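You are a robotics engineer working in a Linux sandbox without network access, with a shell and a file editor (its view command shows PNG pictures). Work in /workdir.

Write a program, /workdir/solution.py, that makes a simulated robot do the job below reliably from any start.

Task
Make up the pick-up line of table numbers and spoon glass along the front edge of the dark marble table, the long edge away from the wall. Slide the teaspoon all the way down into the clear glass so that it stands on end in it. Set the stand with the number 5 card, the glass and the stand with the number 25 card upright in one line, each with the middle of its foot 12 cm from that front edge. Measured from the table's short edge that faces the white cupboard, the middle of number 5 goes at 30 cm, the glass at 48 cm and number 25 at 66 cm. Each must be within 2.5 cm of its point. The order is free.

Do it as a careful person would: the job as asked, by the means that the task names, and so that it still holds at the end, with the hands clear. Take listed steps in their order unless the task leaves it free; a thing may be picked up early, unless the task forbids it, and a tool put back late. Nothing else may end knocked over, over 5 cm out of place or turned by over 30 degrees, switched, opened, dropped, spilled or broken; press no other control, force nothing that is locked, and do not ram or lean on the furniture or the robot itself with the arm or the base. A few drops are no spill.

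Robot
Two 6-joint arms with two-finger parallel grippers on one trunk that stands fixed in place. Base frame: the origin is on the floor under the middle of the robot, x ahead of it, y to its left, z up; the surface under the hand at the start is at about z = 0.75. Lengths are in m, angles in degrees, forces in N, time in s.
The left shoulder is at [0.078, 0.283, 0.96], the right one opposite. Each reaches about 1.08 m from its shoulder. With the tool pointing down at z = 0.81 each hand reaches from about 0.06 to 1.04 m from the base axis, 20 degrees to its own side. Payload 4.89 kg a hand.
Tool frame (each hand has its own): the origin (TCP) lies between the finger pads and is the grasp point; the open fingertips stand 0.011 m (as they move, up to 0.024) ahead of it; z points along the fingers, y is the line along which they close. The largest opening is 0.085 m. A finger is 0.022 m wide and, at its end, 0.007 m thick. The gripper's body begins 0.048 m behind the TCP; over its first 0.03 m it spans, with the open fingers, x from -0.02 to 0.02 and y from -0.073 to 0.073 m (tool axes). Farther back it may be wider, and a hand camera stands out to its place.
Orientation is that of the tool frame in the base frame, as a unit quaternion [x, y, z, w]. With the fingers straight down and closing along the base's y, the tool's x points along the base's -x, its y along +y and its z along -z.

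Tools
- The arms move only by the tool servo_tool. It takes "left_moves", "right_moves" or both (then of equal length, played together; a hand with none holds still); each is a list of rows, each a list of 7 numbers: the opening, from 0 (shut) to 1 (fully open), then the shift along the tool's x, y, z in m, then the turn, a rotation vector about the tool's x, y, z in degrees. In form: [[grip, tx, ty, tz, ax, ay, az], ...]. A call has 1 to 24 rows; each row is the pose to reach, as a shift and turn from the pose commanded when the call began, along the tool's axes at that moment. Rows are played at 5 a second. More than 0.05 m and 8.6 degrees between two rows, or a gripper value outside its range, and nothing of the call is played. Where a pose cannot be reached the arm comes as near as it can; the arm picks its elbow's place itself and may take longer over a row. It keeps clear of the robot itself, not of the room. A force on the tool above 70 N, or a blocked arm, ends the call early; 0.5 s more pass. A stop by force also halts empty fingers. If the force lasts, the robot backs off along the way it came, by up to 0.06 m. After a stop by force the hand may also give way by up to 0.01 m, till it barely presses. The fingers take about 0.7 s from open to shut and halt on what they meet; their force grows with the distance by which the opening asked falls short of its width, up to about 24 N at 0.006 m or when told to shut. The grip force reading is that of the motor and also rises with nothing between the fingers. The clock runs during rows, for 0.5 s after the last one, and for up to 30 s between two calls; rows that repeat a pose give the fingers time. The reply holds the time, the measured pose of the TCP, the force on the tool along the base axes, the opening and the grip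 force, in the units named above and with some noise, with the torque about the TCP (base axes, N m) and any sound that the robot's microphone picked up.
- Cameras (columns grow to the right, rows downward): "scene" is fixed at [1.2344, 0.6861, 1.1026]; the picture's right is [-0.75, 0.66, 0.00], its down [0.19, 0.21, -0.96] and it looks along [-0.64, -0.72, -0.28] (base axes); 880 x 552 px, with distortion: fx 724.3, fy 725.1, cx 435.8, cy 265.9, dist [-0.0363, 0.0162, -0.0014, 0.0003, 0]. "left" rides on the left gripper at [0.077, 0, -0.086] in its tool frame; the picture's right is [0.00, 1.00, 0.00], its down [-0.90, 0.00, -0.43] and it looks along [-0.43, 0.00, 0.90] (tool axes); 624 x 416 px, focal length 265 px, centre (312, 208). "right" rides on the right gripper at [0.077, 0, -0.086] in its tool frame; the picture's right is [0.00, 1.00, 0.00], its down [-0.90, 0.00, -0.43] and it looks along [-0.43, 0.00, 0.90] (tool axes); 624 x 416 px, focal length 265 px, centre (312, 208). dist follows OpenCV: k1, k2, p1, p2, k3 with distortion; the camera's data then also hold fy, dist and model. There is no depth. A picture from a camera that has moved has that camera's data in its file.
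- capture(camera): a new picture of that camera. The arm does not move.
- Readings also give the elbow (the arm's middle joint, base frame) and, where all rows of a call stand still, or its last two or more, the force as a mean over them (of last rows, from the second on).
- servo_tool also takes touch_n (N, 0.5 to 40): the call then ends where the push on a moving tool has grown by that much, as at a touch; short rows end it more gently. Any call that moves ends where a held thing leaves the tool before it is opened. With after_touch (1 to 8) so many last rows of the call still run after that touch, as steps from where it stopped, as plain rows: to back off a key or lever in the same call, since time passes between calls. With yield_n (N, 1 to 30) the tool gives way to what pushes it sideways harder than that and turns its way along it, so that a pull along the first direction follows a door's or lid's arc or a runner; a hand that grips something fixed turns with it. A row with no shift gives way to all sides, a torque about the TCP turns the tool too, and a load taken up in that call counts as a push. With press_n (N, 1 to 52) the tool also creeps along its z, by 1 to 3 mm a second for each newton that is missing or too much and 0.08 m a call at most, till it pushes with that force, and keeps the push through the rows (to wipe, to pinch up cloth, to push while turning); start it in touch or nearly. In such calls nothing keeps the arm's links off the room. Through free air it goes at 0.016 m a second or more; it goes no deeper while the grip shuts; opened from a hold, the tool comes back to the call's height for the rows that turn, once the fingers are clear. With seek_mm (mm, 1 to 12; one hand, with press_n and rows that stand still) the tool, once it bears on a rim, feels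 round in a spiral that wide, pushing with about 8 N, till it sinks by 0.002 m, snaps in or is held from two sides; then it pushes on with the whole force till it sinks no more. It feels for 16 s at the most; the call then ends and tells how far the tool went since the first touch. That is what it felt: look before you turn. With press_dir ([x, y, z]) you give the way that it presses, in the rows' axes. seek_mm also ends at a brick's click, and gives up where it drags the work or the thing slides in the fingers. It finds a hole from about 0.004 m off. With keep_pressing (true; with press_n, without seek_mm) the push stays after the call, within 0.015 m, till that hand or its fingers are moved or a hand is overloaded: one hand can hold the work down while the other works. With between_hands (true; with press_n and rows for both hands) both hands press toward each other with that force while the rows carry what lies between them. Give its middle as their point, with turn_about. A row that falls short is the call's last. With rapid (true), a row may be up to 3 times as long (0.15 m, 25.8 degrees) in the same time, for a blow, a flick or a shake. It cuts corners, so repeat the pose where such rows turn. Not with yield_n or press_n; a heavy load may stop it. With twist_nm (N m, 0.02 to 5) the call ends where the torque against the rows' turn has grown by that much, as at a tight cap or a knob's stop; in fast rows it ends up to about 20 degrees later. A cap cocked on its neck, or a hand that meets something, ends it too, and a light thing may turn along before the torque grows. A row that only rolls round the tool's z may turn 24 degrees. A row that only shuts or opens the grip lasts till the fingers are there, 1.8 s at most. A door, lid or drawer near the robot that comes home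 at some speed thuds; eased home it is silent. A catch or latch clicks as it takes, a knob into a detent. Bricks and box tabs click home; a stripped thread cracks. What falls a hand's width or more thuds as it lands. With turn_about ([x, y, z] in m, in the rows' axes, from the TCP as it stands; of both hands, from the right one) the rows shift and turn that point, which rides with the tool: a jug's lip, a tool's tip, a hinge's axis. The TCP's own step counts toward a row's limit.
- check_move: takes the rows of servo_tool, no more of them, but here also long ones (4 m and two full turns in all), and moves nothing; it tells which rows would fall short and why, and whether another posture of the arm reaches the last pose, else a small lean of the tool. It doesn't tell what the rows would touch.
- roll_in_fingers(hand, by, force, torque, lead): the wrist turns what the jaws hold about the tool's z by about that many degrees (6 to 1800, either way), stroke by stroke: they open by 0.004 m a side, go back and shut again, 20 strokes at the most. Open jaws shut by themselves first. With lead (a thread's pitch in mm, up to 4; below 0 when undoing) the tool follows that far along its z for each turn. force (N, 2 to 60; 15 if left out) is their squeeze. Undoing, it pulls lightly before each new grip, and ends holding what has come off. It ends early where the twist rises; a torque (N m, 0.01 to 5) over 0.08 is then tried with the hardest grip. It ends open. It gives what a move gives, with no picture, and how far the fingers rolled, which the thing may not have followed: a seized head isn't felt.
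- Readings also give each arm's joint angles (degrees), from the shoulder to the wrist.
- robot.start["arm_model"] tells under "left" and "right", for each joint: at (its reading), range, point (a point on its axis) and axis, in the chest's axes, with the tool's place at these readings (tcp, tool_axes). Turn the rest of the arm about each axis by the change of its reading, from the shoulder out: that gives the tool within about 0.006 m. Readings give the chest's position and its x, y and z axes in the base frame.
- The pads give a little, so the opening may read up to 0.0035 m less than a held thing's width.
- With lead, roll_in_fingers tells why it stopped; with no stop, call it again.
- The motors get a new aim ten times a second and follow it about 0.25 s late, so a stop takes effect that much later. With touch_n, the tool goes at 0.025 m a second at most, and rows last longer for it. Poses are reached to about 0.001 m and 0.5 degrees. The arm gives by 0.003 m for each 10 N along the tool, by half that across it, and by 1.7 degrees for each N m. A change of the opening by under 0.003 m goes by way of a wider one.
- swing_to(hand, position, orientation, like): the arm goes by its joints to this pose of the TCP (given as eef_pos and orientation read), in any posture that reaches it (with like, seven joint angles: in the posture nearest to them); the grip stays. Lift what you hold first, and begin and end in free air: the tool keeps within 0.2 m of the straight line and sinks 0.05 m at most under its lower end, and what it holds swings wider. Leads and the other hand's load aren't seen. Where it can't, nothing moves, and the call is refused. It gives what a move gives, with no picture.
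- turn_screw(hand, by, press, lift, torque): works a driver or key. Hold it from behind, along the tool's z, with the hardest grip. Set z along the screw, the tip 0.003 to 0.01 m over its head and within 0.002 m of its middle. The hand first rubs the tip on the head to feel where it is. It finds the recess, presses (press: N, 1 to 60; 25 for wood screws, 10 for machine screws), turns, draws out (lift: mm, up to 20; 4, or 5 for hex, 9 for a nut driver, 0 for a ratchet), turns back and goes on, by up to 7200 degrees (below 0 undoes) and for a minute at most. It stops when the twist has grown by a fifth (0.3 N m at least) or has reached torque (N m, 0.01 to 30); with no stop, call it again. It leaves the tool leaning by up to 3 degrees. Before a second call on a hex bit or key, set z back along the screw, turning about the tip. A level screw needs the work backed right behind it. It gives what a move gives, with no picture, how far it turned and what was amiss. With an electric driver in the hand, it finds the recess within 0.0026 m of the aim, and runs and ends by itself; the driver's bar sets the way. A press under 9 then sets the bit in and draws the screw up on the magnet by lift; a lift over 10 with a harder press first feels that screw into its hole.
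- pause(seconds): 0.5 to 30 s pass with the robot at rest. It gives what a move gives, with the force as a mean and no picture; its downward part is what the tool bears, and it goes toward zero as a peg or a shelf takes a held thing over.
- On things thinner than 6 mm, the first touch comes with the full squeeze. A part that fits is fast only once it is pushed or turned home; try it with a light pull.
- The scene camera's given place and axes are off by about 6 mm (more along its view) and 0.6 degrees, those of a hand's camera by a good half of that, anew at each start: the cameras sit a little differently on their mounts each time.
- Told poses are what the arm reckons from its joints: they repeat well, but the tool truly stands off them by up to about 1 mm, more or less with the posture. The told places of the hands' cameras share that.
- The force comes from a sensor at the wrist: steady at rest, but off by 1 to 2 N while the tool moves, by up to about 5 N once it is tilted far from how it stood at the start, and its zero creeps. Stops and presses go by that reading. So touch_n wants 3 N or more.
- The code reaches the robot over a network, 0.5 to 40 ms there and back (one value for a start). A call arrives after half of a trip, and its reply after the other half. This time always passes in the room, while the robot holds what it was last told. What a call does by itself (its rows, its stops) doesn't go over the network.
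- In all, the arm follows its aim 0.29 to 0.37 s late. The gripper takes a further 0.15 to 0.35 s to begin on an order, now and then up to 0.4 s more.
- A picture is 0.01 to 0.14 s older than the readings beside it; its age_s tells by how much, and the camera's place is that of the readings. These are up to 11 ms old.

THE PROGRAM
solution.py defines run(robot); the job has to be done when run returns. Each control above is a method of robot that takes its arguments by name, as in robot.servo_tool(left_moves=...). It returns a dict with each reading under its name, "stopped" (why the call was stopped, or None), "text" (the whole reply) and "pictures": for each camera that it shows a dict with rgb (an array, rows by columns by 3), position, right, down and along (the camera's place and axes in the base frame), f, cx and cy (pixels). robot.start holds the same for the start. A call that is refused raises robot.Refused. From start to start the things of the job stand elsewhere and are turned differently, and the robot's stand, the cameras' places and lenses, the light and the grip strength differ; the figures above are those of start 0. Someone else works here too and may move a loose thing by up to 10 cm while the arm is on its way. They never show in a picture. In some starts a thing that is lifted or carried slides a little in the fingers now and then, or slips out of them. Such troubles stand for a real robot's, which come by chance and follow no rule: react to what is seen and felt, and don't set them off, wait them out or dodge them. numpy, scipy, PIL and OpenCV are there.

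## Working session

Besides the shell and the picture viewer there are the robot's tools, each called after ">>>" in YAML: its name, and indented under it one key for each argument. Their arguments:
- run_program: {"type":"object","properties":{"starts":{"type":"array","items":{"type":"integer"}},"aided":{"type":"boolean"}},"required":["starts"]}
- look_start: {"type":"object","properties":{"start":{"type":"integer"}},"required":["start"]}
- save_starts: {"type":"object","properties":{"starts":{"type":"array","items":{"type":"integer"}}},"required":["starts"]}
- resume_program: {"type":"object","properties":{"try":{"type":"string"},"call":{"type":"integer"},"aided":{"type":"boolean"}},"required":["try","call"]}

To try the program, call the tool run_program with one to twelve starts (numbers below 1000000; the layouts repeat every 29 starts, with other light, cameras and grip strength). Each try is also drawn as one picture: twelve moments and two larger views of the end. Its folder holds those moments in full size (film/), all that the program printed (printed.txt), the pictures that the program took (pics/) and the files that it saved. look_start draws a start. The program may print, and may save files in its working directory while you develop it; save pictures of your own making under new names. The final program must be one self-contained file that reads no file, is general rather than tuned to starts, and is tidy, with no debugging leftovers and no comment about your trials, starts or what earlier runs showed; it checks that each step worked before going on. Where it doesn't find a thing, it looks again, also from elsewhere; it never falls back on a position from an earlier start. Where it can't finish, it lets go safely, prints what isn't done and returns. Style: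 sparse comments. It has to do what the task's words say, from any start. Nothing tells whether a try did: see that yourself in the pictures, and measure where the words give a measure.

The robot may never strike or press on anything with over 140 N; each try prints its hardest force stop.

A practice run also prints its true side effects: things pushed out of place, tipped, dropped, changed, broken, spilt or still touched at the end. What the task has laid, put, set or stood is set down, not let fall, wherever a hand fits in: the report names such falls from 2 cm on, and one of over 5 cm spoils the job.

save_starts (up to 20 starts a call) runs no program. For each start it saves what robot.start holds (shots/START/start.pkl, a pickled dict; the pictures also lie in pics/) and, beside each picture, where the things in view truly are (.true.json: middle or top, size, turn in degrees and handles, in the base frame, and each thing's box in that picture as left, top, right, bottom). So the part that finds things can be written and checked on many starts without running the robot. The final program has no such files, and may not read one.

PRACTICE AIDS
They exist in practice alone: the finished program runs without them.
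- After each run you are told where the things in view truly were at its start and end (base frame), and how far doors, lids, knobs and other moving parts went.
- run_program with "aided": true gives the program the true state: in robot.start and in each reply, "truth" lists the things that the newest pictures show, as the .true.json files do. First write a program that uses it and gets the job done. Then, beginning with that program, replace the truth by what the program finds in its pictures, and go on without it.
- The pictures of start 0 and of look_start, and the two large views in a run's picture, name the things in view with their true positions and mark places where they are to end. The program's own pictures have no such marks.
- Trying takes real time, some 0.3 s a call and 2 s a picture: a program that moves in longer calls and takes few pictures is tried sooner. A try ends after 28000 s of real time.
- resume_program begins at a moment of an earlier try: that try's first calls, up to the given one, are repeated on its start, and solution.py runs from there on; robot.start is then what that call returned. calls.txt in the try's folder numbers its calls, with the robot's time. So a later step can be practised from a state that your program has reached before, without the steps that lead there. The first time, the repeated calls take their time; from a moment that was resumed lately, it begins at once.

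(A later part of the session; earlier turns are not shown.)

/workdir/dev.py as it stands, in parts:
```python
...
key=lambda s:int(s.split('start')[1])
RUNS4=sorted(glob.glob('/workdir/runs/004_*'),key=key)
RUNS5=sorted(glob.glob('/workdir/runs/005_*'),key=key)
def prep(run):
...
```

```bash
cd /workdir && ls runs | tail -20; cat t22.py; cat t11.py; cat t20.py; cat t15.py; grep -h "TRUTH\|HITCH\|PLAN" runs/012_start9/log.txt | head -70
```

```text
008_start23
009_start14
009_start2
009_start23
010_start1
010_start14
010_start19
010_start2
010_start21
010_start9
011_start0
011_start1
011_start14
011_start19
012_start16
012_start2
012_start21
012_start23
012_start5
012_start9
from dev import *
for run in sys.argv[1:]:
    d=loadrun(run); T=d['table']; rims=[]; flat=''; last=None
    for i,(v,V) in enumerate(zip(d['views'],d['V'])):
        tt={t['name']:t for t in v['truth'] or []}; sp=tt.get('teaspoon'); p=v['pose']
        if v['width']>0.02:
            last=p; continue
        if sp is None or v['width']<0.001 or np.linalg.norm(np.array(sp['centre'])-v['tcp'])>0.08: continue
        if v['width']<0.0045:
            dr=-last[4]; tip=np.array([0.098*np.cos(dr),0,0.0172+0.098*np.sin(dr)])
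            sc,t,droop=find_held_spoon(V,tip,dr,True)
            c=to_tool(p,np.array(sp['centre']))
            flat+=f"\n  {i} s{sc:.2f} tip{np.round(t*1e3)} swing{np.degrees(droop-dr):.0f} true mid{np.round(c*1e3)} est mid {np.round(1e3*(t-0.07*np.array([np.cos(droop),0,np.sin(droop)])))[::2]}"
        if p[4]>0.6 and p[2]<0.968 and 'tumbler' in tt:
            c=np.array(tt['tumbler']['centre'][:2])
            if np.linalg.norm(c-p[:2])<0.06:
                rims.append((i,p[2],rim_match(V,c),max(rim_match(V,c+r*unit(a)) for a in np.arange(0,6.28,0.785) for r in (0.02,0.04))))
    print(run,' '.join(f'{i}:z{z:.2f} {a:.2f}/{b:.2f}' for i,z,a,b in rims[:9]),'min',min(r[2] for r in rims).round(2),'maxfalse',max(r[3] for r in rims).round(2),flat)
# offline planning on the 29 layouts with true places (clutter from truth boxes)
from dev import *
exec(open('devlog.py').read())
class FakeRobot:
    def __init__(s,start): s.start=start
def layout(s):
    st=pickle.load(open(f'shots/{s}/start.pkl','rb')); th={}
    for c in ['scene','right','left']:
        for t in json.load(open(f'shots/{s}/pics/000_{c}.true.json'))['things']:
            cc=t.get('centre',t.get('top')); n=t['name']
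            if n=='table number': n+='R' if cc[1]<0 else 'L'
            th[n]=t
    T=th['dark marble table']['top']; table=Table((T[0]-.351,T[1]-.602),0.0)
    job=Job(FakeRobot(st)); grid=table.grid(0.005); H=np.zeros(grid.shape)
    if 'standing paper napkin' in th:
        H[np.abs(grid.xy-th['standing paper napkin']['centre'][:2]).max(-1)<0.08]=0.13
    sc=job.scene=Scene(job.arms,table,Room(table,grid,H,[a.linkage.base for a in job.arms]))
    g=lambda n:(th[n]['centre'][:2],np.radians(th[n].get('yaw',0)))
    sc.things={'glass':Glass(g('tumbler')[0]),'spoon':Spoon(*g('teaspoon')),'5':Stand(*g('table numberR')),'25':Stand(*g('table numberL'))}
    for a in job.arms: a.pose=rest_pose(a)
    return job
def simulate(job):
    sc=job.scene; out=[]
    for k in range(8):
        if not job.misplaced() and 'spoon' not in sc.things: return out,True
        for thing,goal in job.steps():
            t=time.time()
            plan=sc.plan_dip(thing) if goal is None else sc.plan_move(thing,goal)
            if plan is None: out.append(f'{thing.kind} NOPLAN'); continue
            c,arm,style,yaw,end=plan
            out.append(f"{thing.kind} {arm.hand[0]} c{c:.1f} t{style[-1][2]} y{np.degrees(yaw):.0f}>{np.degrees(end[3]):.0f} {time.time()-t:.0f}s")
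            if goal is None:
                del sc.things['spoon']; sc.things['glass'].turn=end[3]; sc.things['glass'].lean=0.56; out[-1]+=f' T{np.degrees(end[4]):.0f}'
            else: vars(thing).update(vars(thing.moved(goal,end[3]-yaw)))
            break
        else: return out,False
    return out,False
if __name__=='__main__':
    for s in map(int,sys.argv[1:]):
        try: job=layout(s)
        except KeyError as e: print(s,'missing',e); continue
        out,ok=simulate(job); print(s,ok,' | '.join(out),flush=True)
from dev import *
cases=pickle.load(open('cache/held.pkl','rb')); line=''
for run,i,V,ref,sp,pose,cal in cases:
    if not cal: continue
    w0=Rotation.from_quat(ref[1]).apply([1,0,0]); tip=ref[2].copy(); tip[1]=0
    d0=np.arctan2(w0[2],w0[0])
    sc,t,droop=find_held_spoon(V,tip,d0)
    line+=f"{run[2:].replace('_start','/')}:{i} s{sc:.2f} {np.degrees(droop+pose[4]):.0f}/{sp['tilt']} L{1e3*(np.hypot(t[0],t[2]-0.0175)-np.hypot(tip[0],tip[2]-0.0175)):.0f} | "
print(line)
from dev import *
for run in sys.argv[1:]:
    d=loadrun(run); T=d['table']; print(run)
    for i,(v,V) in enumerate(zip(d['views'],d['V'])):
        if i<12 or v['width']<0.08 : continue
        tt={t['name']:t for t in v['truth'] or []}
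        if 'tumbler' not in tt: continue
        c=np.array(tt['tumbler']['centre'][:2])
        if np.linalg.norm(c-v["tcp"][:2])>0.2 or v["tcp"][2]<0.98: continue
        sp=tt.get('teaspoon'); inside=sp is not None and sp['centre'][2]>0.8 and sp['centre'][2]<0.82
        t0=time.time(); s,turn=find_leaning_spoon(V,c)
        print(i,f"z{v['tcp'][2]-.75:.3f} t{np.degrees(v['pose'][4]):.0f} d{np.linalg.norm(c-v['tcp'][:2]):.2f}",'IN' if inside else '--',f'{s:.2f} {np.degrees(turn)%360:.0f}',(sp['yaw']+180)%360 if inside else '',f'{time.time()-t0:.1f}s',flush=True)
PLAN glass [0.729 0.058] -> [0.618 0.001] cost 0.12 right tilt 0 yaw 0 -> [0. 0.] real 46
TRUTH tumbler [0.732, 0.058, 0.796] -> [0.619, 0.002, 0.83] yaw 166.0 tilt 0 tcp-dist 0.03 w0.079
TRUTH tumbler [0.619, 0.002, 0.83] -> [0.619, 0.002, 0.796] yaw 166.0 tilt 0 tcp-dist 0.22 w0.085
PLAN spoon [0.849 0.169] -> None cost 0.70 left tilt -4 yaw 22 -> [10. 68.] real 81
TRUTH teaspoon [0.849, 0.168, 0.757] -> [0.796, 0.169, 0.757] yaw -160.0 tilt 18 tcp-dist 0.10 w0.085
HITCH the spoon is not where it was
PLAN spoon [0.795 0.171] -> None cost 0.61 left tilt -4 yaw 19 -> [10. 68.] real 116
TRUTH teaspoon [0.796, 0.169, 0.757] -> [0.795, 0.17, 0.792] yaw -159.0 tilt 17 tcp-dist 0.03 w0.008
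HITCH stopped in row 17 (left hand): the held thing left the tool; the commanded pose is now the measured one
TRUTH teaspoon [0.795, 0.17, 0.792] -> [0.818, 0.162, 0.757] yaw -152.0 tilt 5 tcp-dist 0.37 w0.085
PLAN spoon [0.817 0.163] -> None cost 0.63 left tilt -4 yaw 28 -> [10. 68.] real 162
TRUTH teaspoon [0.818, 0.162, 0.757] -> [0.817, 0.162, 0.792] yaw -151.0 tilt 3 tcp-dist 0.03 w0.008
HITCH stopped in row 14 (left hand): the held thing left the tool; the commanded pose is now the measured one
TRUTH teaspoon [0.817, 0.162, 0.792] -> [0.834, 0.181, 0.757] yaw -142.0 tilt 5 tcp-dist 0.38 w0.085
PLAN spoon [0.834 0.183] -> None cost 0.68 left tilt -4 yaw 38 -> [10. 68.] real 208
TRUTH teaspoon [0.834, 0.181, 0.757] -> [0.834, 0.182, 0.792] yaw -141.0 tilt 4 tcp-dist 0.03 w0.008
TRUTH teaspoon [0.834, 0.182, 0.792] -> [0.621, 0.003, 0.949] yaw -168.0 tilt 72 tcp-dist 0.03 w0.008
TRUTH teaspoon [0.621, 0.003, 0.949] -> [0.608, 0.002, 0.923] yaw -168.0 tilt 72 tcp-dist 0.03 w0.008
TRUTH teaspoon [0.608, 0.002, 0.923] -> [0.838, 0.184, 0.853] yaw -142.0 tilt 8 tcp-dist 0.03 w0.008
HITCH the glass is not where it was
TRUTH teaspoon [0.838, 0.184, 0.853] -> [0.837, 0.185, 0.757] yaw -142.0 tilt 5 tcp-dist 0.39 w0.085
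PLAN spoon [0.836 0.185] -> None cost 0.68 left tilt -4 yaw 38 -> [10. 68.] real 278
TRUTH teaspoon [0.837, 0.185, 0.757] -> [0.837, 0.185, 0.792] yaw -141.0 tilt 2 tcp-dist 0.03 w0.008
TRUTH teaspoon [0.837, 0.185, 0.792] -> [0.619, 0.003, 0.947] yaw -169.0 tilt 72 tcp-dist 0.03 w0.008
TRUTH teaspoon [0.619, 0.003, 0.947] -> [0.605, 0.002, 0.923] yaw -169.0 tilt 72 tcp-dist 0.03 w0.008
TRUTH teaspoon [0.605, 0.002, 0.923] -> [0.838, 0.185, 0.854] yaw -141.0 tilt 5 tcp-dist 0.03 w0.008
HITCH the glass is not where it was
TRUTH teaspoon [0.838, 0.185, 0.854] -> [0.838, 0.185, 0.757] yaw -141.0 tilt 5 tcp-dist 0.39 w0.085
PLAN spoon [0.837 0.186] -> None cost 0.69 left tilt -4 yaw 39 -> [10. 68.] real 348
TRUTH teaspoon [0.838, 0.185, 0.757] -> [0.837, 0.185, 0.792] yaw -141.0 tilt 4 tcp-dist 0.03 w0.008
TRUTH teaspoon [0.837, 0.185, 0.792] -> [0.619, 0.003, 0.948] yaw -168.0 tilt 72 tcp-dist 0.03 w0.008
TRUTH teaspoon [0.619, 0.003, 0.948] -> [0.604, 0.002, 0.924] yaw -168.0 tilt 72 tcp-dist 0.03 w0.008
HITCH stopped in row 19 (left hand): the held thing left the tool; the commanded pose is now the measured one
TRUTH teaspoon [0.604, 0.002, 0.924] -> [0.846, 0.189, 0.757] yaw -143.0 tilt 5 tcp-dist 0.40 w0.085
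PLAN spoon [0.84  0.189] -> None cost 0.69 left tilt -4 yaw 34 -> [10. 68.] real 404
TRUTH teaspoon [0.846, 0.189, 0.757] -> [0.846, 0.189, 0.792] yaw -143.0 tilt 3 tcp-dist 0.03 w0.008
TRUTH teaspoon [0.846, 0.189, 0.792] -> [0.62, 0.003, 0.95] yaw -167.0 tilt 72 tcp-dist 0.03 w0.008
TRUTH teaspoon [0.62, 0.003, 0.95] -> [0.605, 0.002, 0.922] yaw -169.0 tilt 72 tcp-dist 0.03 w0.008
TRUTH teaspoon [0.605, 0.002, 0.922] -> [0.846, 0.19, 0.858] yaw -143.0 tilt 3 tcp-dist 0.03 w0.008
HITCH the glass is not where it was
TRUTH teaspoon [0.846, 0.19, 0.858] -> [0.846, 0.19, 0.757] yaw -143.0 tilt 5 tcp-dist 0.40 w0.085
PLAN spoon [0.846 0.191] -> None cost 0.70 left tilt -4 yaw 37 -> [10. 68.] real 465
TRUTH teaspoon [0.846, 0.19, 0.757] -> [0.846, 0.19, 0.792] yaw -143.0 tilt 5 tcp-dist 0.03 w0.008
TRUTH teaspoon [0.846, 0.19, 0.792] -> [0.62, 0.004, 0.948] yaw -170.0 tilt 73 tcp-dist 0.03 w0.008
TRUTH teaspoon [0.62, 0.004, 0.948] -> [0.606, 0.0, 0.924] yaw -169.0 tilt 72 tcp-dist 0.03 w0.008
TRUTH teaspoon [0.606, 0.0, 0.924] -> [0.845, 0.191, 0.855] yaw -143.0 tilt 3 tcp-dist 0.03 w0.008
HITCH the glass is not where it was
TRUTH teaspoon [0.845, 0.191, 0.855] -> [0.846, 0.191, 0.757] yaw -143.0 tilt 3 tcp-dist 0.40 w0.085
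PLAN spoon [0.845 0.192] -> None cost 0.71 left tilt -4 yaw 37 -> [10. 68.] real 525
TRUTH teaspoon [0.846, 0.191, 0.757] -> [0.845, 0.191, 0.792] yaw -143.0 tilt 2 tcp-dist 0.03 w0.008
TRUTH teaspoon [0.845, 0.191, 0.792] -> [0.621, 0.003, 0.948] yaw -169.0 tilt 72 tcp-dist 0.03 w0.008
TRUTH teaspoon [0.621, 0.003, 0.948] -> [0.604, 0.002, 0.924] yaw -168.0 tilt 69 tcp-dist 0.03 w0.008
TRUTH teaspoon [0.604, 0.002, 0.924] -> [0.845, 0.191, 0.856] yaw -143.0 tilt 2 tcp-dist 0.03 w0.008
HITCH the glass is not where it was
TRUTH teaspoon [0.845, 0.191, 0.856] -> [0.845, 0.191, 0.757] yaw -143.0 tilt 0 tcp-dist 0.40 w0.085
PLAN spoon [0.844 0.192] -> None cost 0.71 left tilt -4 yaw 37 -> [10. 68.] real 586
TRUTH teaspoon [0.845, 0.191, 0.757] -> [0.845, 0.192, 0.792] yaw -143.0 tilt 0 tcp-dist 0.03 w0.008
TRUTH teaspoon [0.845, 0.192, 0.792] -> [0.621, 0.003, 0.948] yaw -169.0 tilt 72 tcp-dist 0.03 w0.008
TRUTH teaspoon [0.621, 0.003, 0.948] -> [0.608, 0.001, 0.924] yaw -169.0 tilt 72 tcp-dist 0.03 w0.008
TRUTH teaspoon [0.608, 0.001, 0.924] -> [0.844, 0.192, 0.857] yaw -143.0 tilt 0 tcp-dist 0.03 w0.008
HITCH the glass is not where it was
TRUTH teaspoon [0.844, 0.192, 0.857] -> [0.845, 0.192, 0.757] yaw -143.0 tilt 0 tcp-dist 0.39 w0.085
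PLAN spoon [0.845 0.194] -> None cost 0.71 left tilt -4 yaw 38 -> [10. 68.] real 646
TRUTH teaspoon [0.845, 0.192, 0.757] -> [0.844, 0.193, 0.792] yaw -142.0 tilt 0 tcp-dist 0.03 w0.008
TRUTH teaspoon [0.844, 0.193, 0.792] -> [0.622, 0.003, 0.949] yaw -171.0 tilt 72 tcp-dist 0.03 w0.008
TRUTH teaspoon [0.622, 0.003, 0.949] -> [0.608, -0.001, 0.924] yaw -173.0 tilt 72 tcp-dist 0.03 w0.008
HITCH stopped in row 19 (left hand): the held thing left the tool; the commanded pose is now the measured one
TRUTH teaspoon [0.608, -0.001, 0.924] -> [0.89, 0.227, 0.757] yaw -140.0 tilt 5 tcp-dist 0.44 w0.085
PLAN spoon [0.89 0.23] -> None cost 1.27 left tilt 4 yaw 40 -> [10. 76.] real 706
TRUTH teaspoon [0.89, 0.227, 0.757] -> [0.892, 0.225, 0.792] yaw -130.0 tilt 91 tcp-dist 0.03 w0.003
```

```bash
cd /workdir && sed -i 's/min(r\[2\] for r in rims).round(2)/round(min(r[2] for r in rims),2)/; s/max(r\[3\] for r in rims).round(2)/round(max(r[3] for r in rims),2)/; s/rims\[:9\]/rims[:14]/' t22.py && for r in 012_start9 012_start21 012_start23 011_start0 011_start1 011_start14 011_start19; do python t22.py $r 2>&1 | tail -12; done
```

```text
012_start9 49:z0.95 0.65/0.30 61:z0.95 0.64/0.31 73:z0.95 0.62/0.30 84:z0.95 0.62/0.30 96:z0.96 0.60/0.28 108:z0.96 0.59/0.25 120:z0.96 0.61/0.29 132:z0.96 0.60/0.33 175:z0.95 0.58/0.28 207:z0.95 0.64/0.37 219:z0.95 0.64/0.30 220:z0.86 0.00/0.08 232:z0.95 0.65/0.35 251:z0.95 0.65/0.21 min 0.0 maxfalse 0.37 
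  141 s0.31 tip[ 92. -14.  51.] swing24 true mid[29. -3. 15.] est mid [27. 27.]
  142 s0.36 tip[ 92. -13.  46.] swing21 true mid[29. -3. 16.] est mid [25. 25.]
  143 s0.35 tip[ 89. -13.  51.] swing25 true mid[29. -3. 16.] est mid [24. 26.]
  144 s0.27 tip[ 82. -10.  42.] swing21 true mid[31. -3. 13.] est mid [15. 22.]
  153 s0.32 tip[87. 14. 56.] swing28 true mid[28.  2. 13.] est mid [23. 27.]
  154 s0.32 tip[88. 14. 57.] swing28 true mid[28.  3. 13.] est mid [24. 28.]
  163 s0.33 tip[88. 15. 56.] swing28 true mid[27.  3. 15.] est mid [24. 28.]
  185 s0.23 tip[96. 14.  8.] swing-10 true mid[25.  3. 17.] est mid [26. 15.]
  186 s0.23 tip[96. 14.  8.] swing-10 true mid[25.  3. 17.] est mid [26. 15.]
  187 s0.23 tip[ 62.  11. 106.] swing51 true mid[24.  2. 17.] est mid [22. 49.]
012_start21 23:z0.96 0.63/0.31 43:z0.96 0.61/0.25 55:z0.95 0.61/0.29 67:z0.96 0.54/0.23 79:z0.96 0.57/0.25 100:z0.96 0.62/0.31 120:z0.96 0.65/0.31 132:z0.96 0.66/0.34 144:z0.96 0.64/0.34 156:z0.96 0.67/0.29 168:z0.96 0.63/0.32 180:z0.96 0.64/0.31 192:z0.96 0.60/0.33 204:z0.96 0.65/0.32 min 0.54 maxfalse 0.34 
  55 s0.36 tip[85. 15. 67.] swing34 true mid[30.  2. 10.] est mid [24. 31.]
  56 s0.34 tip[87. 15. 56.] swing28 true mid[30.  2. 10.] est mid [23. 28.]
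  57 s0.36 tip[87. 15. 53.] swing27 true mid[29.  3. 10.] est mid [22. 26.]
  66 s0.34 tip[90. 15. 53.] swing26 true mid[29.  2. 13.] est mid [25. 27.]
  67 s0.38 tip[92. 16. 54.] swing26 true mid[30.  2. 13.] est mid [27. 28.]
  68 s0.38 tip[92. 16. 55.] swing26 true mid[30.  2. 13.] est mid [27. 28.]
  69 s0.29 tip[89. 15. 57.] swing28 true mid[30.  2. 13.] est mid [25. 28.]
  86 s0.34 tip[87. 16. 61.] swing31 true mid[29.  3. 13.] est mid [24. 29.]
  87 s0.31 tip[87. 16. 60.] swing30 true mid[29.  3. 12.] est mid [24. 29.]
  118 s0.36 tip[88. 15. 53.] swing18 true mid[25.  3. 20.] est mid [23. 26.]
  119 s0.36 tip[88. 14. 52.] swing18 true mid[25.  3. 20.] est mid [23. 26.]
  120 s0.25 tip[86. 15. 60.] swing22 true mid[26.  3. 20.] est mid [23. 29.]
011_start0 18:z0.85 0.00/0.12 min 0.0 maxfalse 0.12 
011_start1 25:z0.86 0.00/0.12 min 0.0 maxfalse 0.12 
011_start14 25:z0.86 0.00/0.18 min 0.0 maxfalse 0.18 
011_start19 25:z0.86 0.00/0.17 min 0.0 maxfalse 0.17 
```

```bash
cd /workdir && for r in 012_start9 012_start21 012_start23 012_start2; do echo $r; grep -h "PLAN spoon\|TRUTH teaspoon" runs/$r/log.txt | awk '/PLAN/{p=$0; sub(/.*cost/,"",p); sub(/real.*/,"",p); next} /0\.79[0-9]\] yaw/{s=$0; sub(/.*yaw/,"yaw",s); sub(/tcp-dist 0.0./,"",s); print p, "prev", prev, "=>", s} {prev=$0; sub(/.*yaw/,"yaw",prev); sub(/tcp.*/,"",prev)}' ; done
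```

```text
012_start9
 0.61 left tilt -4 yaw 19 -> [10. 68.]  prev yaw -160.0 tilt 18  => yaw -159.0 tilt 17  w0.008
 0.63 left tilt -4 yaw 28 -> [10. 68.]  prev yaw -152.0 tilt 5  => yaw -151.0 tilt 3  w0.008
 0.68 left tilt -4 yaw 38 -> [10. 68.]  prev yaw -142.0 tilt 5  => yaw -141.0 tilt 4  w0.008
 0.68 left tilt -4 yaw 38 -> [10. 68.]  prev yaw -142.0 tilt 5  => yaw -141.0 tilt 2  w0.008
 0.69 left tilt -4 yaw 39 -> [10. 68.]  prev yaw -141.0 tilt 5  => yaw -141.0 tilt 4  w0.008
 0.69 left tilt -4 yaw 34 -> [10. 68.]  prev yaw -143.0 tilt 5  => yaw -143.0 tilt 3  w0.008
 0.70 left tilt -4 yaw 37 -> [10. 68.]  prev yaw -143.0 tilt 5  => yaw -143.0 tilt 5  w0.008
 0.71 left tilt -4 yaw 37 -> [10. 68.]  prev yaw -143.0 tilt 3  => yaw -143.0 tilt 2  w0.008
 0.71 left tilt -4 yaw 37 -> [10. 68.]  prev yaw -143.0 tilt 0  => yaw -143.0 tilt 0  w0.008
 0.71 left tilt -4 yaw 38 -> [10. 68.]  prev yaw -143.0 tilt 0  => yaw -142.0 tilt 0  w0.008
 1.27 left tilt 4 yaw 40 -> [10. 76.]  prev yaw -140.0 tilt 5  => yaw -130.0 tilt 91  w0.003
 1.42 left tilt 4 yaw 61 -> [10. 76.]  prev yaw -120.0 tilt 13  => yaw -128.0 tilt 86  w0.003
 1.29 left tilt 4 yaw 39 -> [10. 76.]  prev yaw -142.0 tilt 13  => yaw -152.0 tilt 86  w0.003
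 0.68 left tilt -4 yaw 17 -> [10. 68.]  prev yaw -163.0 tilt 13  => yaw -165.0 tilt 14  w0.008
 0.68 left tilt -4 yaw 15 -> [10. 68.]  prev yaw -166.0 tilt 13  => yaw -167.0 tilt 12  w0.008
 0.68 left tilt -4 yaw -13 -> [-10.  68.]  prev yaw 169.0 tilt 18  => yaw 169.0 tilt 18  w0.008
 0.68 left tilt -4 yaw -12 -> [-10.  68.]  prev yaw 170.0 tilt 18  => yaw 171.0 tilt 18  w0.008
 0.68 left tilt -4 yaw -10 -> [-10.  68.]  prev yaw 172.0 tilt 18  => yaw 172.0 tilt 18  w0.008
 0.70 left tilt -4 yaw -5 -> [-10.  68.]  prev yaw 175.0 tilt 5  => yaw 175.0 tilt 4  w0.008
012_start21
 0.62 left tilt -4 yaw 29 -> [20. 68.]  prev  => yaw -151.0 tilt 1  w0.008
 0.58 right tilt -4 yaw 39 -> [40. 68.]  prev yaw -142.0 tilt 13  => yaw -143.0 tilt 12  w0.008
 0.59 right tilt -4 yaw 36 -> [40. 68.]  prev yaw -144.0 tilt 0  => yaw -145.0 tilt 1  w0.008
 0.59 right tilt -4 yaw 36 -> [40. 68.]  prev yaw -145.0 tilt 0  => yaw -145.0 tilt 0  w0.008
 0.59 right tilt -4 yaw 36 -> [40. 68.]  prev yaw -144.0 tilt 0  => yaw -144.0 tilt 1  w0.008
 0.59 right tilt -4 yaw 35 -> [40. 68.]  prev yaw -145.0 tilt 5  => yaw -144.0 tilt 3  w0.008
 0.76 left tilt -4 yaw 35 -> [20. 68.]  prev yaw -146.0 tilt 0  => yaw -146.0 tilt 0  w0.008
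 0.79 left tilt -4 yaw 35 -> [10. 68.]  prev yaw -147.0 tilt 13  => yaw -147.0 tilt 12  w0.008
 0.83 left tilt -4 yaw 33 -> [20. 68.]  prev yaw -148.0 tilt 13  => yaw -149.0 tilt 12  w0.008
 0.79 left tilt -4 yaw 30 -> [20. 68.]  prev yaw -150.0 tilt 0  => yaw -150.0 tilt 1  w0.008
 0.77 left tilt -4 yaw 30 -> [10. 68.]  prev yaw -150.0 tilt 5  => yaw -150.0 tilt 5  w0.008
 0.81 left tilt -4 yaw 30 -> [20. 68.]  prev yaw -150.0 tilt 0  => yaw -151.0 tilt 2  w0.008
 0.79 left tilt -4 yaw 30 -> [10. 68.]  prev yaw -151.0 tilt 0  => yaw -151.0 tilt 1  w0.008
 0.80 left tilt -4 yaw 30 -> [20. 68.]  prev yaw -151.0 tilt 0  => yaw -152.0 tilt 2  w0.008
 0.80 left tilt -4 yaw 29 -> [20. 68.]  prev yaw -151.0 tilt 0  => yaw -152.0 tilt 1  w0.008
 0.83 left tilt -4 yaw 29 -> [20. 68.]  prev yaw -152.0 tilt 0  => yaw -152.0 tilt 1  w0.008
 0.85 left tilt -4 yaw 28 -> [20. 68.]  prev yaw -152.0 tilt 0  => yaw -153.0 tilt 2  w0.008
 0.83 left tilt -4 yaw 28 -> [20. 68.]  prev yaw -153.0 tilt 0  => yaw -153.0 tilt 2  w0.008
 0.82 left tilt -4 yaw 28 -> [10. 68.]  prev yaw -153.0 tilt 0  => yaw -153.0 tilt 2  w0.008
 0.83 left tilt -4 yaw 28 -> [20. 68.]  prev yaw -153.0 tilt 5  => yaw -153.0 tilt 5  w0.008
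 0.84 left tilt -4 yaw 27 -> [20. 68.]  prev yaw -153.0 tilt 5  => yaw -153.0 tilt 4  w0.008
012_start23
 0.60 left tilt -4 yaw 25 -> [10. 68.]  prev  => yaw -156.0 tilt 2  w0.009
 0.54 left tilt -4 yaw 10 -> [10. 68.]  prev yaw -171.0 tilt 13  => yaw -172.0 tilt 13  w0.009
 0.55 left tilt -4 yaw 3 -> [ 0. 68.]  prev yaw -178.0 tilt 13  => yaw -179.0 tilt 12  w0.008
 1.07 left tilt 4 yaw -14 -> [-10.  76.]  prev yaw 166.0 tilt 13  => yaw 157.0 tilt 86  w0.003
 1.07 left tilt 4 yaw -31 -> [-30.  76.]  prev yaw 148.0 tilt 13  => yaw 139.0 tilt 86  w0.003
 1.19 left tilt 4 yaw -70 -> [-50.  76.]  prev yaw 109.0 tilt 13  => yaw 100.0 tilt 87  w0.003
 0.79 left tilt -4 yaw -91 -> [-60.  68.]  prev yaw 87.0 tilt 13  => yaw 87.0 tilt 13  w0.008
 0.81 left tilt -4 yaw -94 -> [-60.  68.]  prev yaw 86.0 tilt 0  => yaw 86.0 tilt 1  w0.009
 0.69 left tilt -4 yaw -80 -> [-60.  68.]  prev yaw 98.0 tilt 13  => yaw 97.0 tilt 16  w0.008
 0.69 left tilt -4 yaw -105 -> [-130.   68.]  prev yaw 77.0 tilt 18  => yaw 78.0 tilt 17  w0.008
 0.61 left tilt -4 yaw -74 -> [-60.  68.]  prev yaw 106.0 tilt 3  => yaw 106.0 tilt 0  w0.009
 0.62 left tilt -4 yaw -75 -> [-60.  68.]  prev yaw 106.0 tilt 0  => yaw 106.0 tilt 1  w0.008
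 0.63 left tilt -4 yaw -74 -> [-60.  68.]  prev yaw 107.0 tilt 0  => yaw 107.0 tilt 0  w0.009
 0.64 left tilt -4 yaw -74 -> [-60.  68.]  prev yaw 106.0 tilt 0  => yaw 107.0 tilt 0  w0.008
 0.64 left tilt -4 yaw -74 -> [-60.  68.]  prev yaw 107.0 tilt 0  => yaw 107.0 tilt 0  w0.008
 0.63 left tilt -4 yaw -74 -> [-60.  68.]  prev yaw 106.0 tilt 0  => yaw 107.0 tilt 1  w0.008
 0.63 left tilt -4 yaw -74 -> [-60.  68.]  prev yaw 107.0 tilt 5  => yaw 108.0 tilt 4  w0.008
 0.63 left tilt -4 yaw -73 -> [-60.  68.]  prev yaw 108.0 tilt 5  => yaw 108.0 tilt 4  w0.008
 1.76 right tilt -4 yaw 145 -> [30. 68.]  prev yaw -37.0 tilt 176  => yaw -36.0 tilt 176  w0.008
012_start2
 1.03 left tilt -4 yaw 64 -> [20. 68.]  prev  => yaw -117.0 tilt 2  w0.008
 1.12 left tilt -4 yaw 65 -> [20. 68.]  prev yaw -116.0 tilt 3  => yaw -116.0 tilt 4  w0.009
 1.21 left tilt -4 yaw 64 -> [20. 68.]  prev yaw -116.0 tilt 5  => yaw -116.0 tilt 5  w0.008
 0.77 left tilt -4 yaw 72 -> [20. 68.]  prev yaw -109.0 tilt 0  => yaw -109.0 tilt 1  w0.008
 0.78 left tilt -4 yaw 74 -> [20. 68.]  prev yaw -108.0 tilt 0  => yaw -108.0 tilt 1  w0.008
 0.78 left tilt -4 yaw 74 -> [20. 68.]  prev yaw -107.0 tilt 5  => yaw -107.0 tilt 5  w0.008
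 0.78 left tilt -4 yaw 74 -> [20. 68.]  prev yaw -107.0 tilt 5  => yaw -107.0 tilt 5  w0.008
 0.78 left tilt -4 yaw 74 -> [20. 68.]  prev yaw -107.0 tilt 0  => yaw -107.0 tilt 1  w0.008
 0.78 left tilt -4 yaw 74 -> [20. 68.]  prev yaw -106.0 tilt 0  => yaw -107.0 tilt 2  w0.008
 0.78 left tilt -4 yaw 75 -> [20. 68.]  prev yaw -107.0 tilt 0  => yaw -107.0 tilt 0  w0.008
 0.78 left tilt -4 yaw 75 -> [20. 68.]  prev yaw -107.0 tilt 0  => yaw -107.0 tilt 3  w0.008
 0.78 left tilt -4 yaw 74 -> [20. 68.]  prev yaw -107.0 tilt 5  => yaw -107.0 tilt 5  w0.008
 0.79 left tilt -4 yaw 74 -> [20. 68.]  prev yaw -107.0 tilt 0  => yaw -108.0 tilt 2  w0.008
 0.79 left tilt -4 yaw 73 -> [20. 68.]  prev yaw -107.0 tilt 0  => yaw -107.0 tilt 3  w0.008
 0.77 left tilt -4 yaw 71 -> [20. 68.]  prev yaw -108.0 tilt 18  => yaw -107.0 tilt 18  w0.008
 0.89 left tilt -4 yaw 91 -> [20. 68.]  prev yaw -88.0 tilt 18  => yaw -87.0 tilt 18  w0.008
 0.90 left tilt -4 yaw 92 -> [20. 68.]  prev yaw -86.0 tilt 18  => yaw -86.0 tilt 18  w0.008
 0.77 left tilt -4 yaw 70 -> [20. 68.]  prev yaw -112.0 tilt 13  => yaw -113.0 tilt 12  w0.008
 0.67 left tilt -4 yaw 50 -> [20. 68.]  prev yaw -132.0 tilt 13  => yaw -133.0 tilt 12  w0.008
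 0.67 left tilt -4 yaw 48 -> [20. 68.]  prev yaw -133.0 tilt 13  => yaw -134.0 tilt 12  w0.008
 0.65 left tilt -4 yaw 44 -> [20. 68.]  prev yaw -135.0 tilt 18  => yaw -134.0 tilt 18  w0.008
```

```bash
cd /workdir && python - <<'E'
from dev import *
print([key(r) for r in RUNS4],[key(r) for r in RUNS5])
d=prep(RUNS5[0]); print(len(d['V'])); d=prep(RUNS4[0]); print(len(d['V']))
E
cat t13.py; ls cache | head -50; grep -h "PLAN\|HITCH\|TRUTH\|table" runs/012_start5/log.txt | head -30;  grep -h "PLAN\|HITCH\|TRUTH\|table" runs/012_start16/log.txt | head -50
```

```text
[0, 1, 2, 3, 8, 12, 16, 17, 21, 24, 25, 26] [4, 7, 10, 12, 15, 20, 25, 27, 29, 46]
12
10
from dev import *
def truth_xy(d,name): return [np.array(t['centre'][:2]) for k,t in d['truth'].items() if k.startswith(name)]
for r in (RUNS4+RUNS5)[int(sys.argv[1])::2]:
    d=prep(r); t=d['table']; g=t.grid(0.0015,0.04); out=r.split('/')[-1]
    for kind,name in (('stand','table number'),('glass','tumbler'),('spoon','teaspoon')):
        f=search(d['V'],t,kind,g,12); tr=truth_xy(d,name)
        err=lambda m:min(np.linalg.norm(m[1]-x) for x in tr)
        good=[m for m in f if err(m)<0.01]; bad=[m for m in f if err(m)>=0.01]
        out+=f' | {kind} '
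        for m in good+bad[:1]:
            judge(d['V'],t,kind,m[1],m[2]); out+=f"{'T' if err(m)<.01 else 'f'}{m[0]:.2f}(s{LOG.parts[1]:.1f}"+(f' e{err(m)*1e3:.1f}) ' if err(m)<.01 else ') ')
    print(out,flush=True)
004_start0.pkl
004_start1.pkl
004_start12.pkl
004_start16.pkl
004_start17.pkl
004_start2.pkl
004_start21.pkl
004_start24.pkl
004_start25.pkl
004_start26.pkl
004_start3.pkl
004_start8.pkl
005_start10.pkl
005_start12.pkl
005_start15.pkl
005_start20.pkl
005_start25.pkl
005_start27.pkl
005_start29.pkl
005_start4.pkl
005_start46.pkl
005_start7.pkl
held.pkl
lying.pkl
table [ 0.55075984 -0.5288233 ] -0.05655321480941315 {'glass': ([0.871, 0.282], 0), 'spoon': ([0.878, 0.0], 198), '5': ([0.791, -0.199], 92), '25': ([0.751, 0.526], 60)}
PLAN glass [0.871 0.282] -> [ 0.671 -0.049] cost 0.39 left tilt 0 yaw 0 -> [0. 0.] real 58
TRUTH tumbler [0.872, 0.283, 0.796] -> [0.67, -0.048, 0.829] yaw 62.0 tilt 0 tcp-dist 0.03 w0.079
TRUTH tumbler [0.67, -0.048, 0.829] -> [0.67, -0.049, 0.796] yaw 62.0 tilt 0 tcp-dist 0.22 w0.085
PLAN spoon [0.878 0.   ] -> None None real 94
PLAN stand [ 0.791 -0.199] -> [ 0.671 -0.229] cost 0.15 right tilt 55 yaw 0 -> [ 0. 55.] real 94
TRUTH table number [0.79, -0.199, 0.855] -> [0.67, -0.23, 0.888] yaw 90.0 tilt 0 tcp-dist 0.04 w0.004
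TRUTH table number [0.67, -0.23, 0.888] -> [0.669, -0.229, 0.855] yaw 90.0 tilt 0 tcp-dist 0.21 w0.085
PLAN spoon [0.878 0.   ] -> None None real 129
PLAN stand [0.751 0.526] -> [0.671 0.131] cost 0.43 left tilt 55 yaw -30 -> [-30.  55.] real 129
TRUTH table number [0.669, -0.229, 0.855] -> [0.67, 0.132, 0.89] yaw 58.0 tilt 0 tcp-dist 0.04 w0.004
TRUTH table number [0.67, 0.132, 0.89] -> [0.669, -0.229, 0.855] yaw 90.0 tilt 0 tcp-dist 0.36 w0.004
TRUTH table number [0.669, -0.229, 0.855] -> [0.669, 0.132, 0.855] yaw 58.0 tilt 0 tcp-dist 0.21 w0.085
TRUTH table number [0.669, 0.132, 0.855] -> [0.669, -0.229, 0.855] yaw 90.0 tilt 0 tcp-dist 0.48 w0.085
PLAN spoon [0.878 0.   ] -> None None real 169
PLAN spoon [0.878 0.   ] -> [0.851 0.051] None real 169
PLAN spoon [0.878 0.   ] -> [0.891 0.051] None real 169
PLAN spoon [0.878 0.   ] -> [0.851 0.211] None real 169
TRUTH table number [0.669, -0.229, 0.855] -> [0.669, 0.132, 0.855] yaw 58.0 tilt 0 tcp-dist 0.25 w0.085
TRUTH table number [0.669, 0.132, 0.855] -> [0.669, -0.229, 0.855] yaw 90.0 tilt 0 tcp-dist 0.24 w0.085
TRUTH table number [0.669, -0.229, 0.855] -> [0.669, 0.132, 0.855] yaw 58.0 tilt 0 tcp-dist 0.24 w0.085
TRUTH table number [0.669, 0.132, 0.855] -> [0.669, -0.229, 0.855] yaw 90.0 tilt 0 tcp-dist 0.33 w0.085
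TRUTH table number [0.669, -0.229, 0.855] -> [0.669, 0.132, 0.855] yaw 58.0 tilt 0 tcp-dist 0.30 w0.085
TRUTH table number [0.669, 0.132, 0.855] -> [0.669, -0.229, 0.855] yaw 90.0 tilt 0 tcp-dist 0.22 w0.085
TRUTH table number [0.669, -0.229, 0.855] -> [0.669, 0.132, 0.855] yaw 58.0 tilt 0 tcp-dist 0.21 w0.085
TRUTH table number [0.669, 0.132, 0.855] -> [0.669, -0.229, 0.855] yaw 90.0 tilt 0 tcp-dist 0.46 w0.085
PLAN spoon [0.878 0.   ] -> None None real 179
PLAN spoon [0.878 0.   ] -> [0.851 0.051] None real 179
PLAN spoon [0.878 0.   ] -> [0.891 0.051] None real 179
PLAN spoon [0.878 0.   ] -> [0.851 0.211] None real 179
table [ 0.501      -0.57726235] 0.0 {'glass': ([0.991, 0.125], 0), 'spoon': ([0.613, 0.007], 194), '5': ([0.625, -0.38], 104), '25': ([0.68, 0.331], 58)}
PLAN glass [0.991 0.125] -> [ 0.621 -0.097] None real 59
PLAN stand [ 0.625 -0.38 ] -> [ 0.621 -0.277] cost 0.21 left tilt 55 yaw -10 -> [-10.  55.] real 59
HITCH stopped in row 9 (left hand): the held thing left the tool; the commanded pose is now the measured one
TRUTH table number [0.624, -0.381, 0.855] -> [0.621, -0.329, 0.855] yaw -79.0 tilt 0 tcp-dist 0.51 w0.085
PLAN glass [0.992 0.128] -> [ 0.621 -0.097] None real 119
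PLAN stand [ 0.621 -0.328] -> [ 0.621 -0.277] cost 0.10 left tilt 55 yaw -10 -> [-10.  55.] real 119
TRUTH table number [0.621, -0.329, 0.855] -> [0.619, -0.276, 0.873] yaw -79.0 tilt 0 tcp-dist 0.02 w0.004
TRUTH table number [0.619, -0.276, 0.873] -> [0.619, -0.277, 0.855] yaw -79.0 tilt 0 tcp-dist 0.21 w0.085
PLAN glass [0.992 0.128] -> [ 0.621 -0.097] None real 149
PLAN stand [0.68  0.331] -> [0.621 0.083] cost 0.32 left tilt 55 yaw -40 -> [-40.  55.] real 149
TRUTH table number [0.679, 0.33, 0.855] -> [0.621, 0.083, 0.889] yaw 57.0 tilt 0 tcp-dist 0.04 w0.004
TRUTH table number [0.621, 0.083, 0.889] -> [0.621, 0.083, 0.855] yaw 57.0 tilt 0 tcp-dist 0.22 w0.085
PLAN glass [0.992 0.128] -> [ 0.621 -0.097] None real 181
PLAN glass [0.992 0.124] -> [ 0.621 -0.097] None real 259
PLAN spoon [0.614 0.007] -> None None real 259
PLAN spoon [0.614 0.007] -> [0.601 0.283] None real 259
PLAN spoon [0.614 0.007] -> [0.761 0.243] None real 259
PLAN spoon [0.614 0.007] -> [0.601 0.323] None real 259
PLAN stand [0.623 0.085] -> [0.681 0.243] cost 0.22 right tilt 55 yaw -20 -> [-20.  55.] real 259
TRUTH table number [0.621, 0.083, 0.855] -> [0.678, 0.243, 0.886] yaw 56.0 tilt 0 tcp-dist 0.04 w0.004
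TRUTH table number [0.678, 0.243, 0.886] -> [0.679, 0.243, 0.855] yaw 56.0 tilt 0 tcp-dist 0.22 w0.085
PLAN glass [0.992 0.124] -> [ 0.621 -0.097] None real 289
PLAN stand [0.681 0.243] -> [0.621 0.083] cost 0.25 right tilt 55 yaw -20 -> [-20.  55.] real 289
TRUTH table number [0.679, 0.243, 0.855] -> [0.62, 0.083, 0.889] yaw 56.0 tilt 1 tcp-dist 0.04 w0.004
TRUTH table number [0.62, 0.083, 0.889] -> [0.619, 0.083, 0.855] yaw 56.0 tilt 0 tcp-dist 0.21 w0.085
PLAN glass [0.992 0.124] -> [ 0.621 -0.097] None real 317
PLAN spoon [0.614 0.007] -> None None real 317
PLAN spoon [0.614 0.007] -> [0.601 0.283] None real 317
PLAN spoon [0.614 0.007] -> [0.761 0.243] None real 317
PLAN spoon [0.614 0.007] -> [0.601 0.323] None real 317
PLAN stand [0.619 0.084] -> [0.681 0.243] cost 0.22 right tilt 55 yaw -20 -> [-20.  55.] real 317
TRUTH table number [0.619, 0.083, 0.855] -> [0.678, 0.244, 0.89] yaw 56.0 tilt 0 tcp-dist 0.04 w0.004
TRUTH table number [0.678, 0.244, 0.89] -> [0.679, 0.244, 0.855] yaw 56.0 tilt 0 tcp-dist 0.21 w0.085
PLAN glass [0.992 0.124] -> [ 0.621 -0.097] None real 344
PLAN stand [0.681 0.244] -> [0.621 0.083] cost 0.25 right tilt 55 yaw -10 -> [-10.  55.] real 344
TRUTH table number [0.679, 0.244, 0.855] -> [0.619, 0.083, 0.889] yaw 57.0 tilt 0 tcp-dist 0.04 w0.004
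TRUTH table number [0.619, 0.083, 0.889] -> [0.619, 0.083, 0.855] yaw 61.0 tilt 0 tcp-dist 0.21 w0.085
PLAN glass [0.992 0.124] -> [ 0.621 -0.097] None real 373
PLAN spoon [0.614 0.007] -> None None real 373
PLAN spoon [0.614 0.007] -> [0.601 0.283] None real 373
PLAN spoon [0.614 0.007] -> [0.761 0.243] None real 373
PLAN spoon [0.614 0.007] -> [0.601 0.323] None real 373
PLAN glass [0.992 0.125] -> [ 0.621 -0.097] None real 402
PLAN spoon [0.612 0.006] -> None None real 402
PLAN spoon [0.612 0.006] -> [0.681 0.283] None real 402
PLAN spoon [0.612 0.006] -> [0.761 0.243] None real 402
PLAN spoon [0.612 0.006] -> [0.601 0.323] None real 402
```

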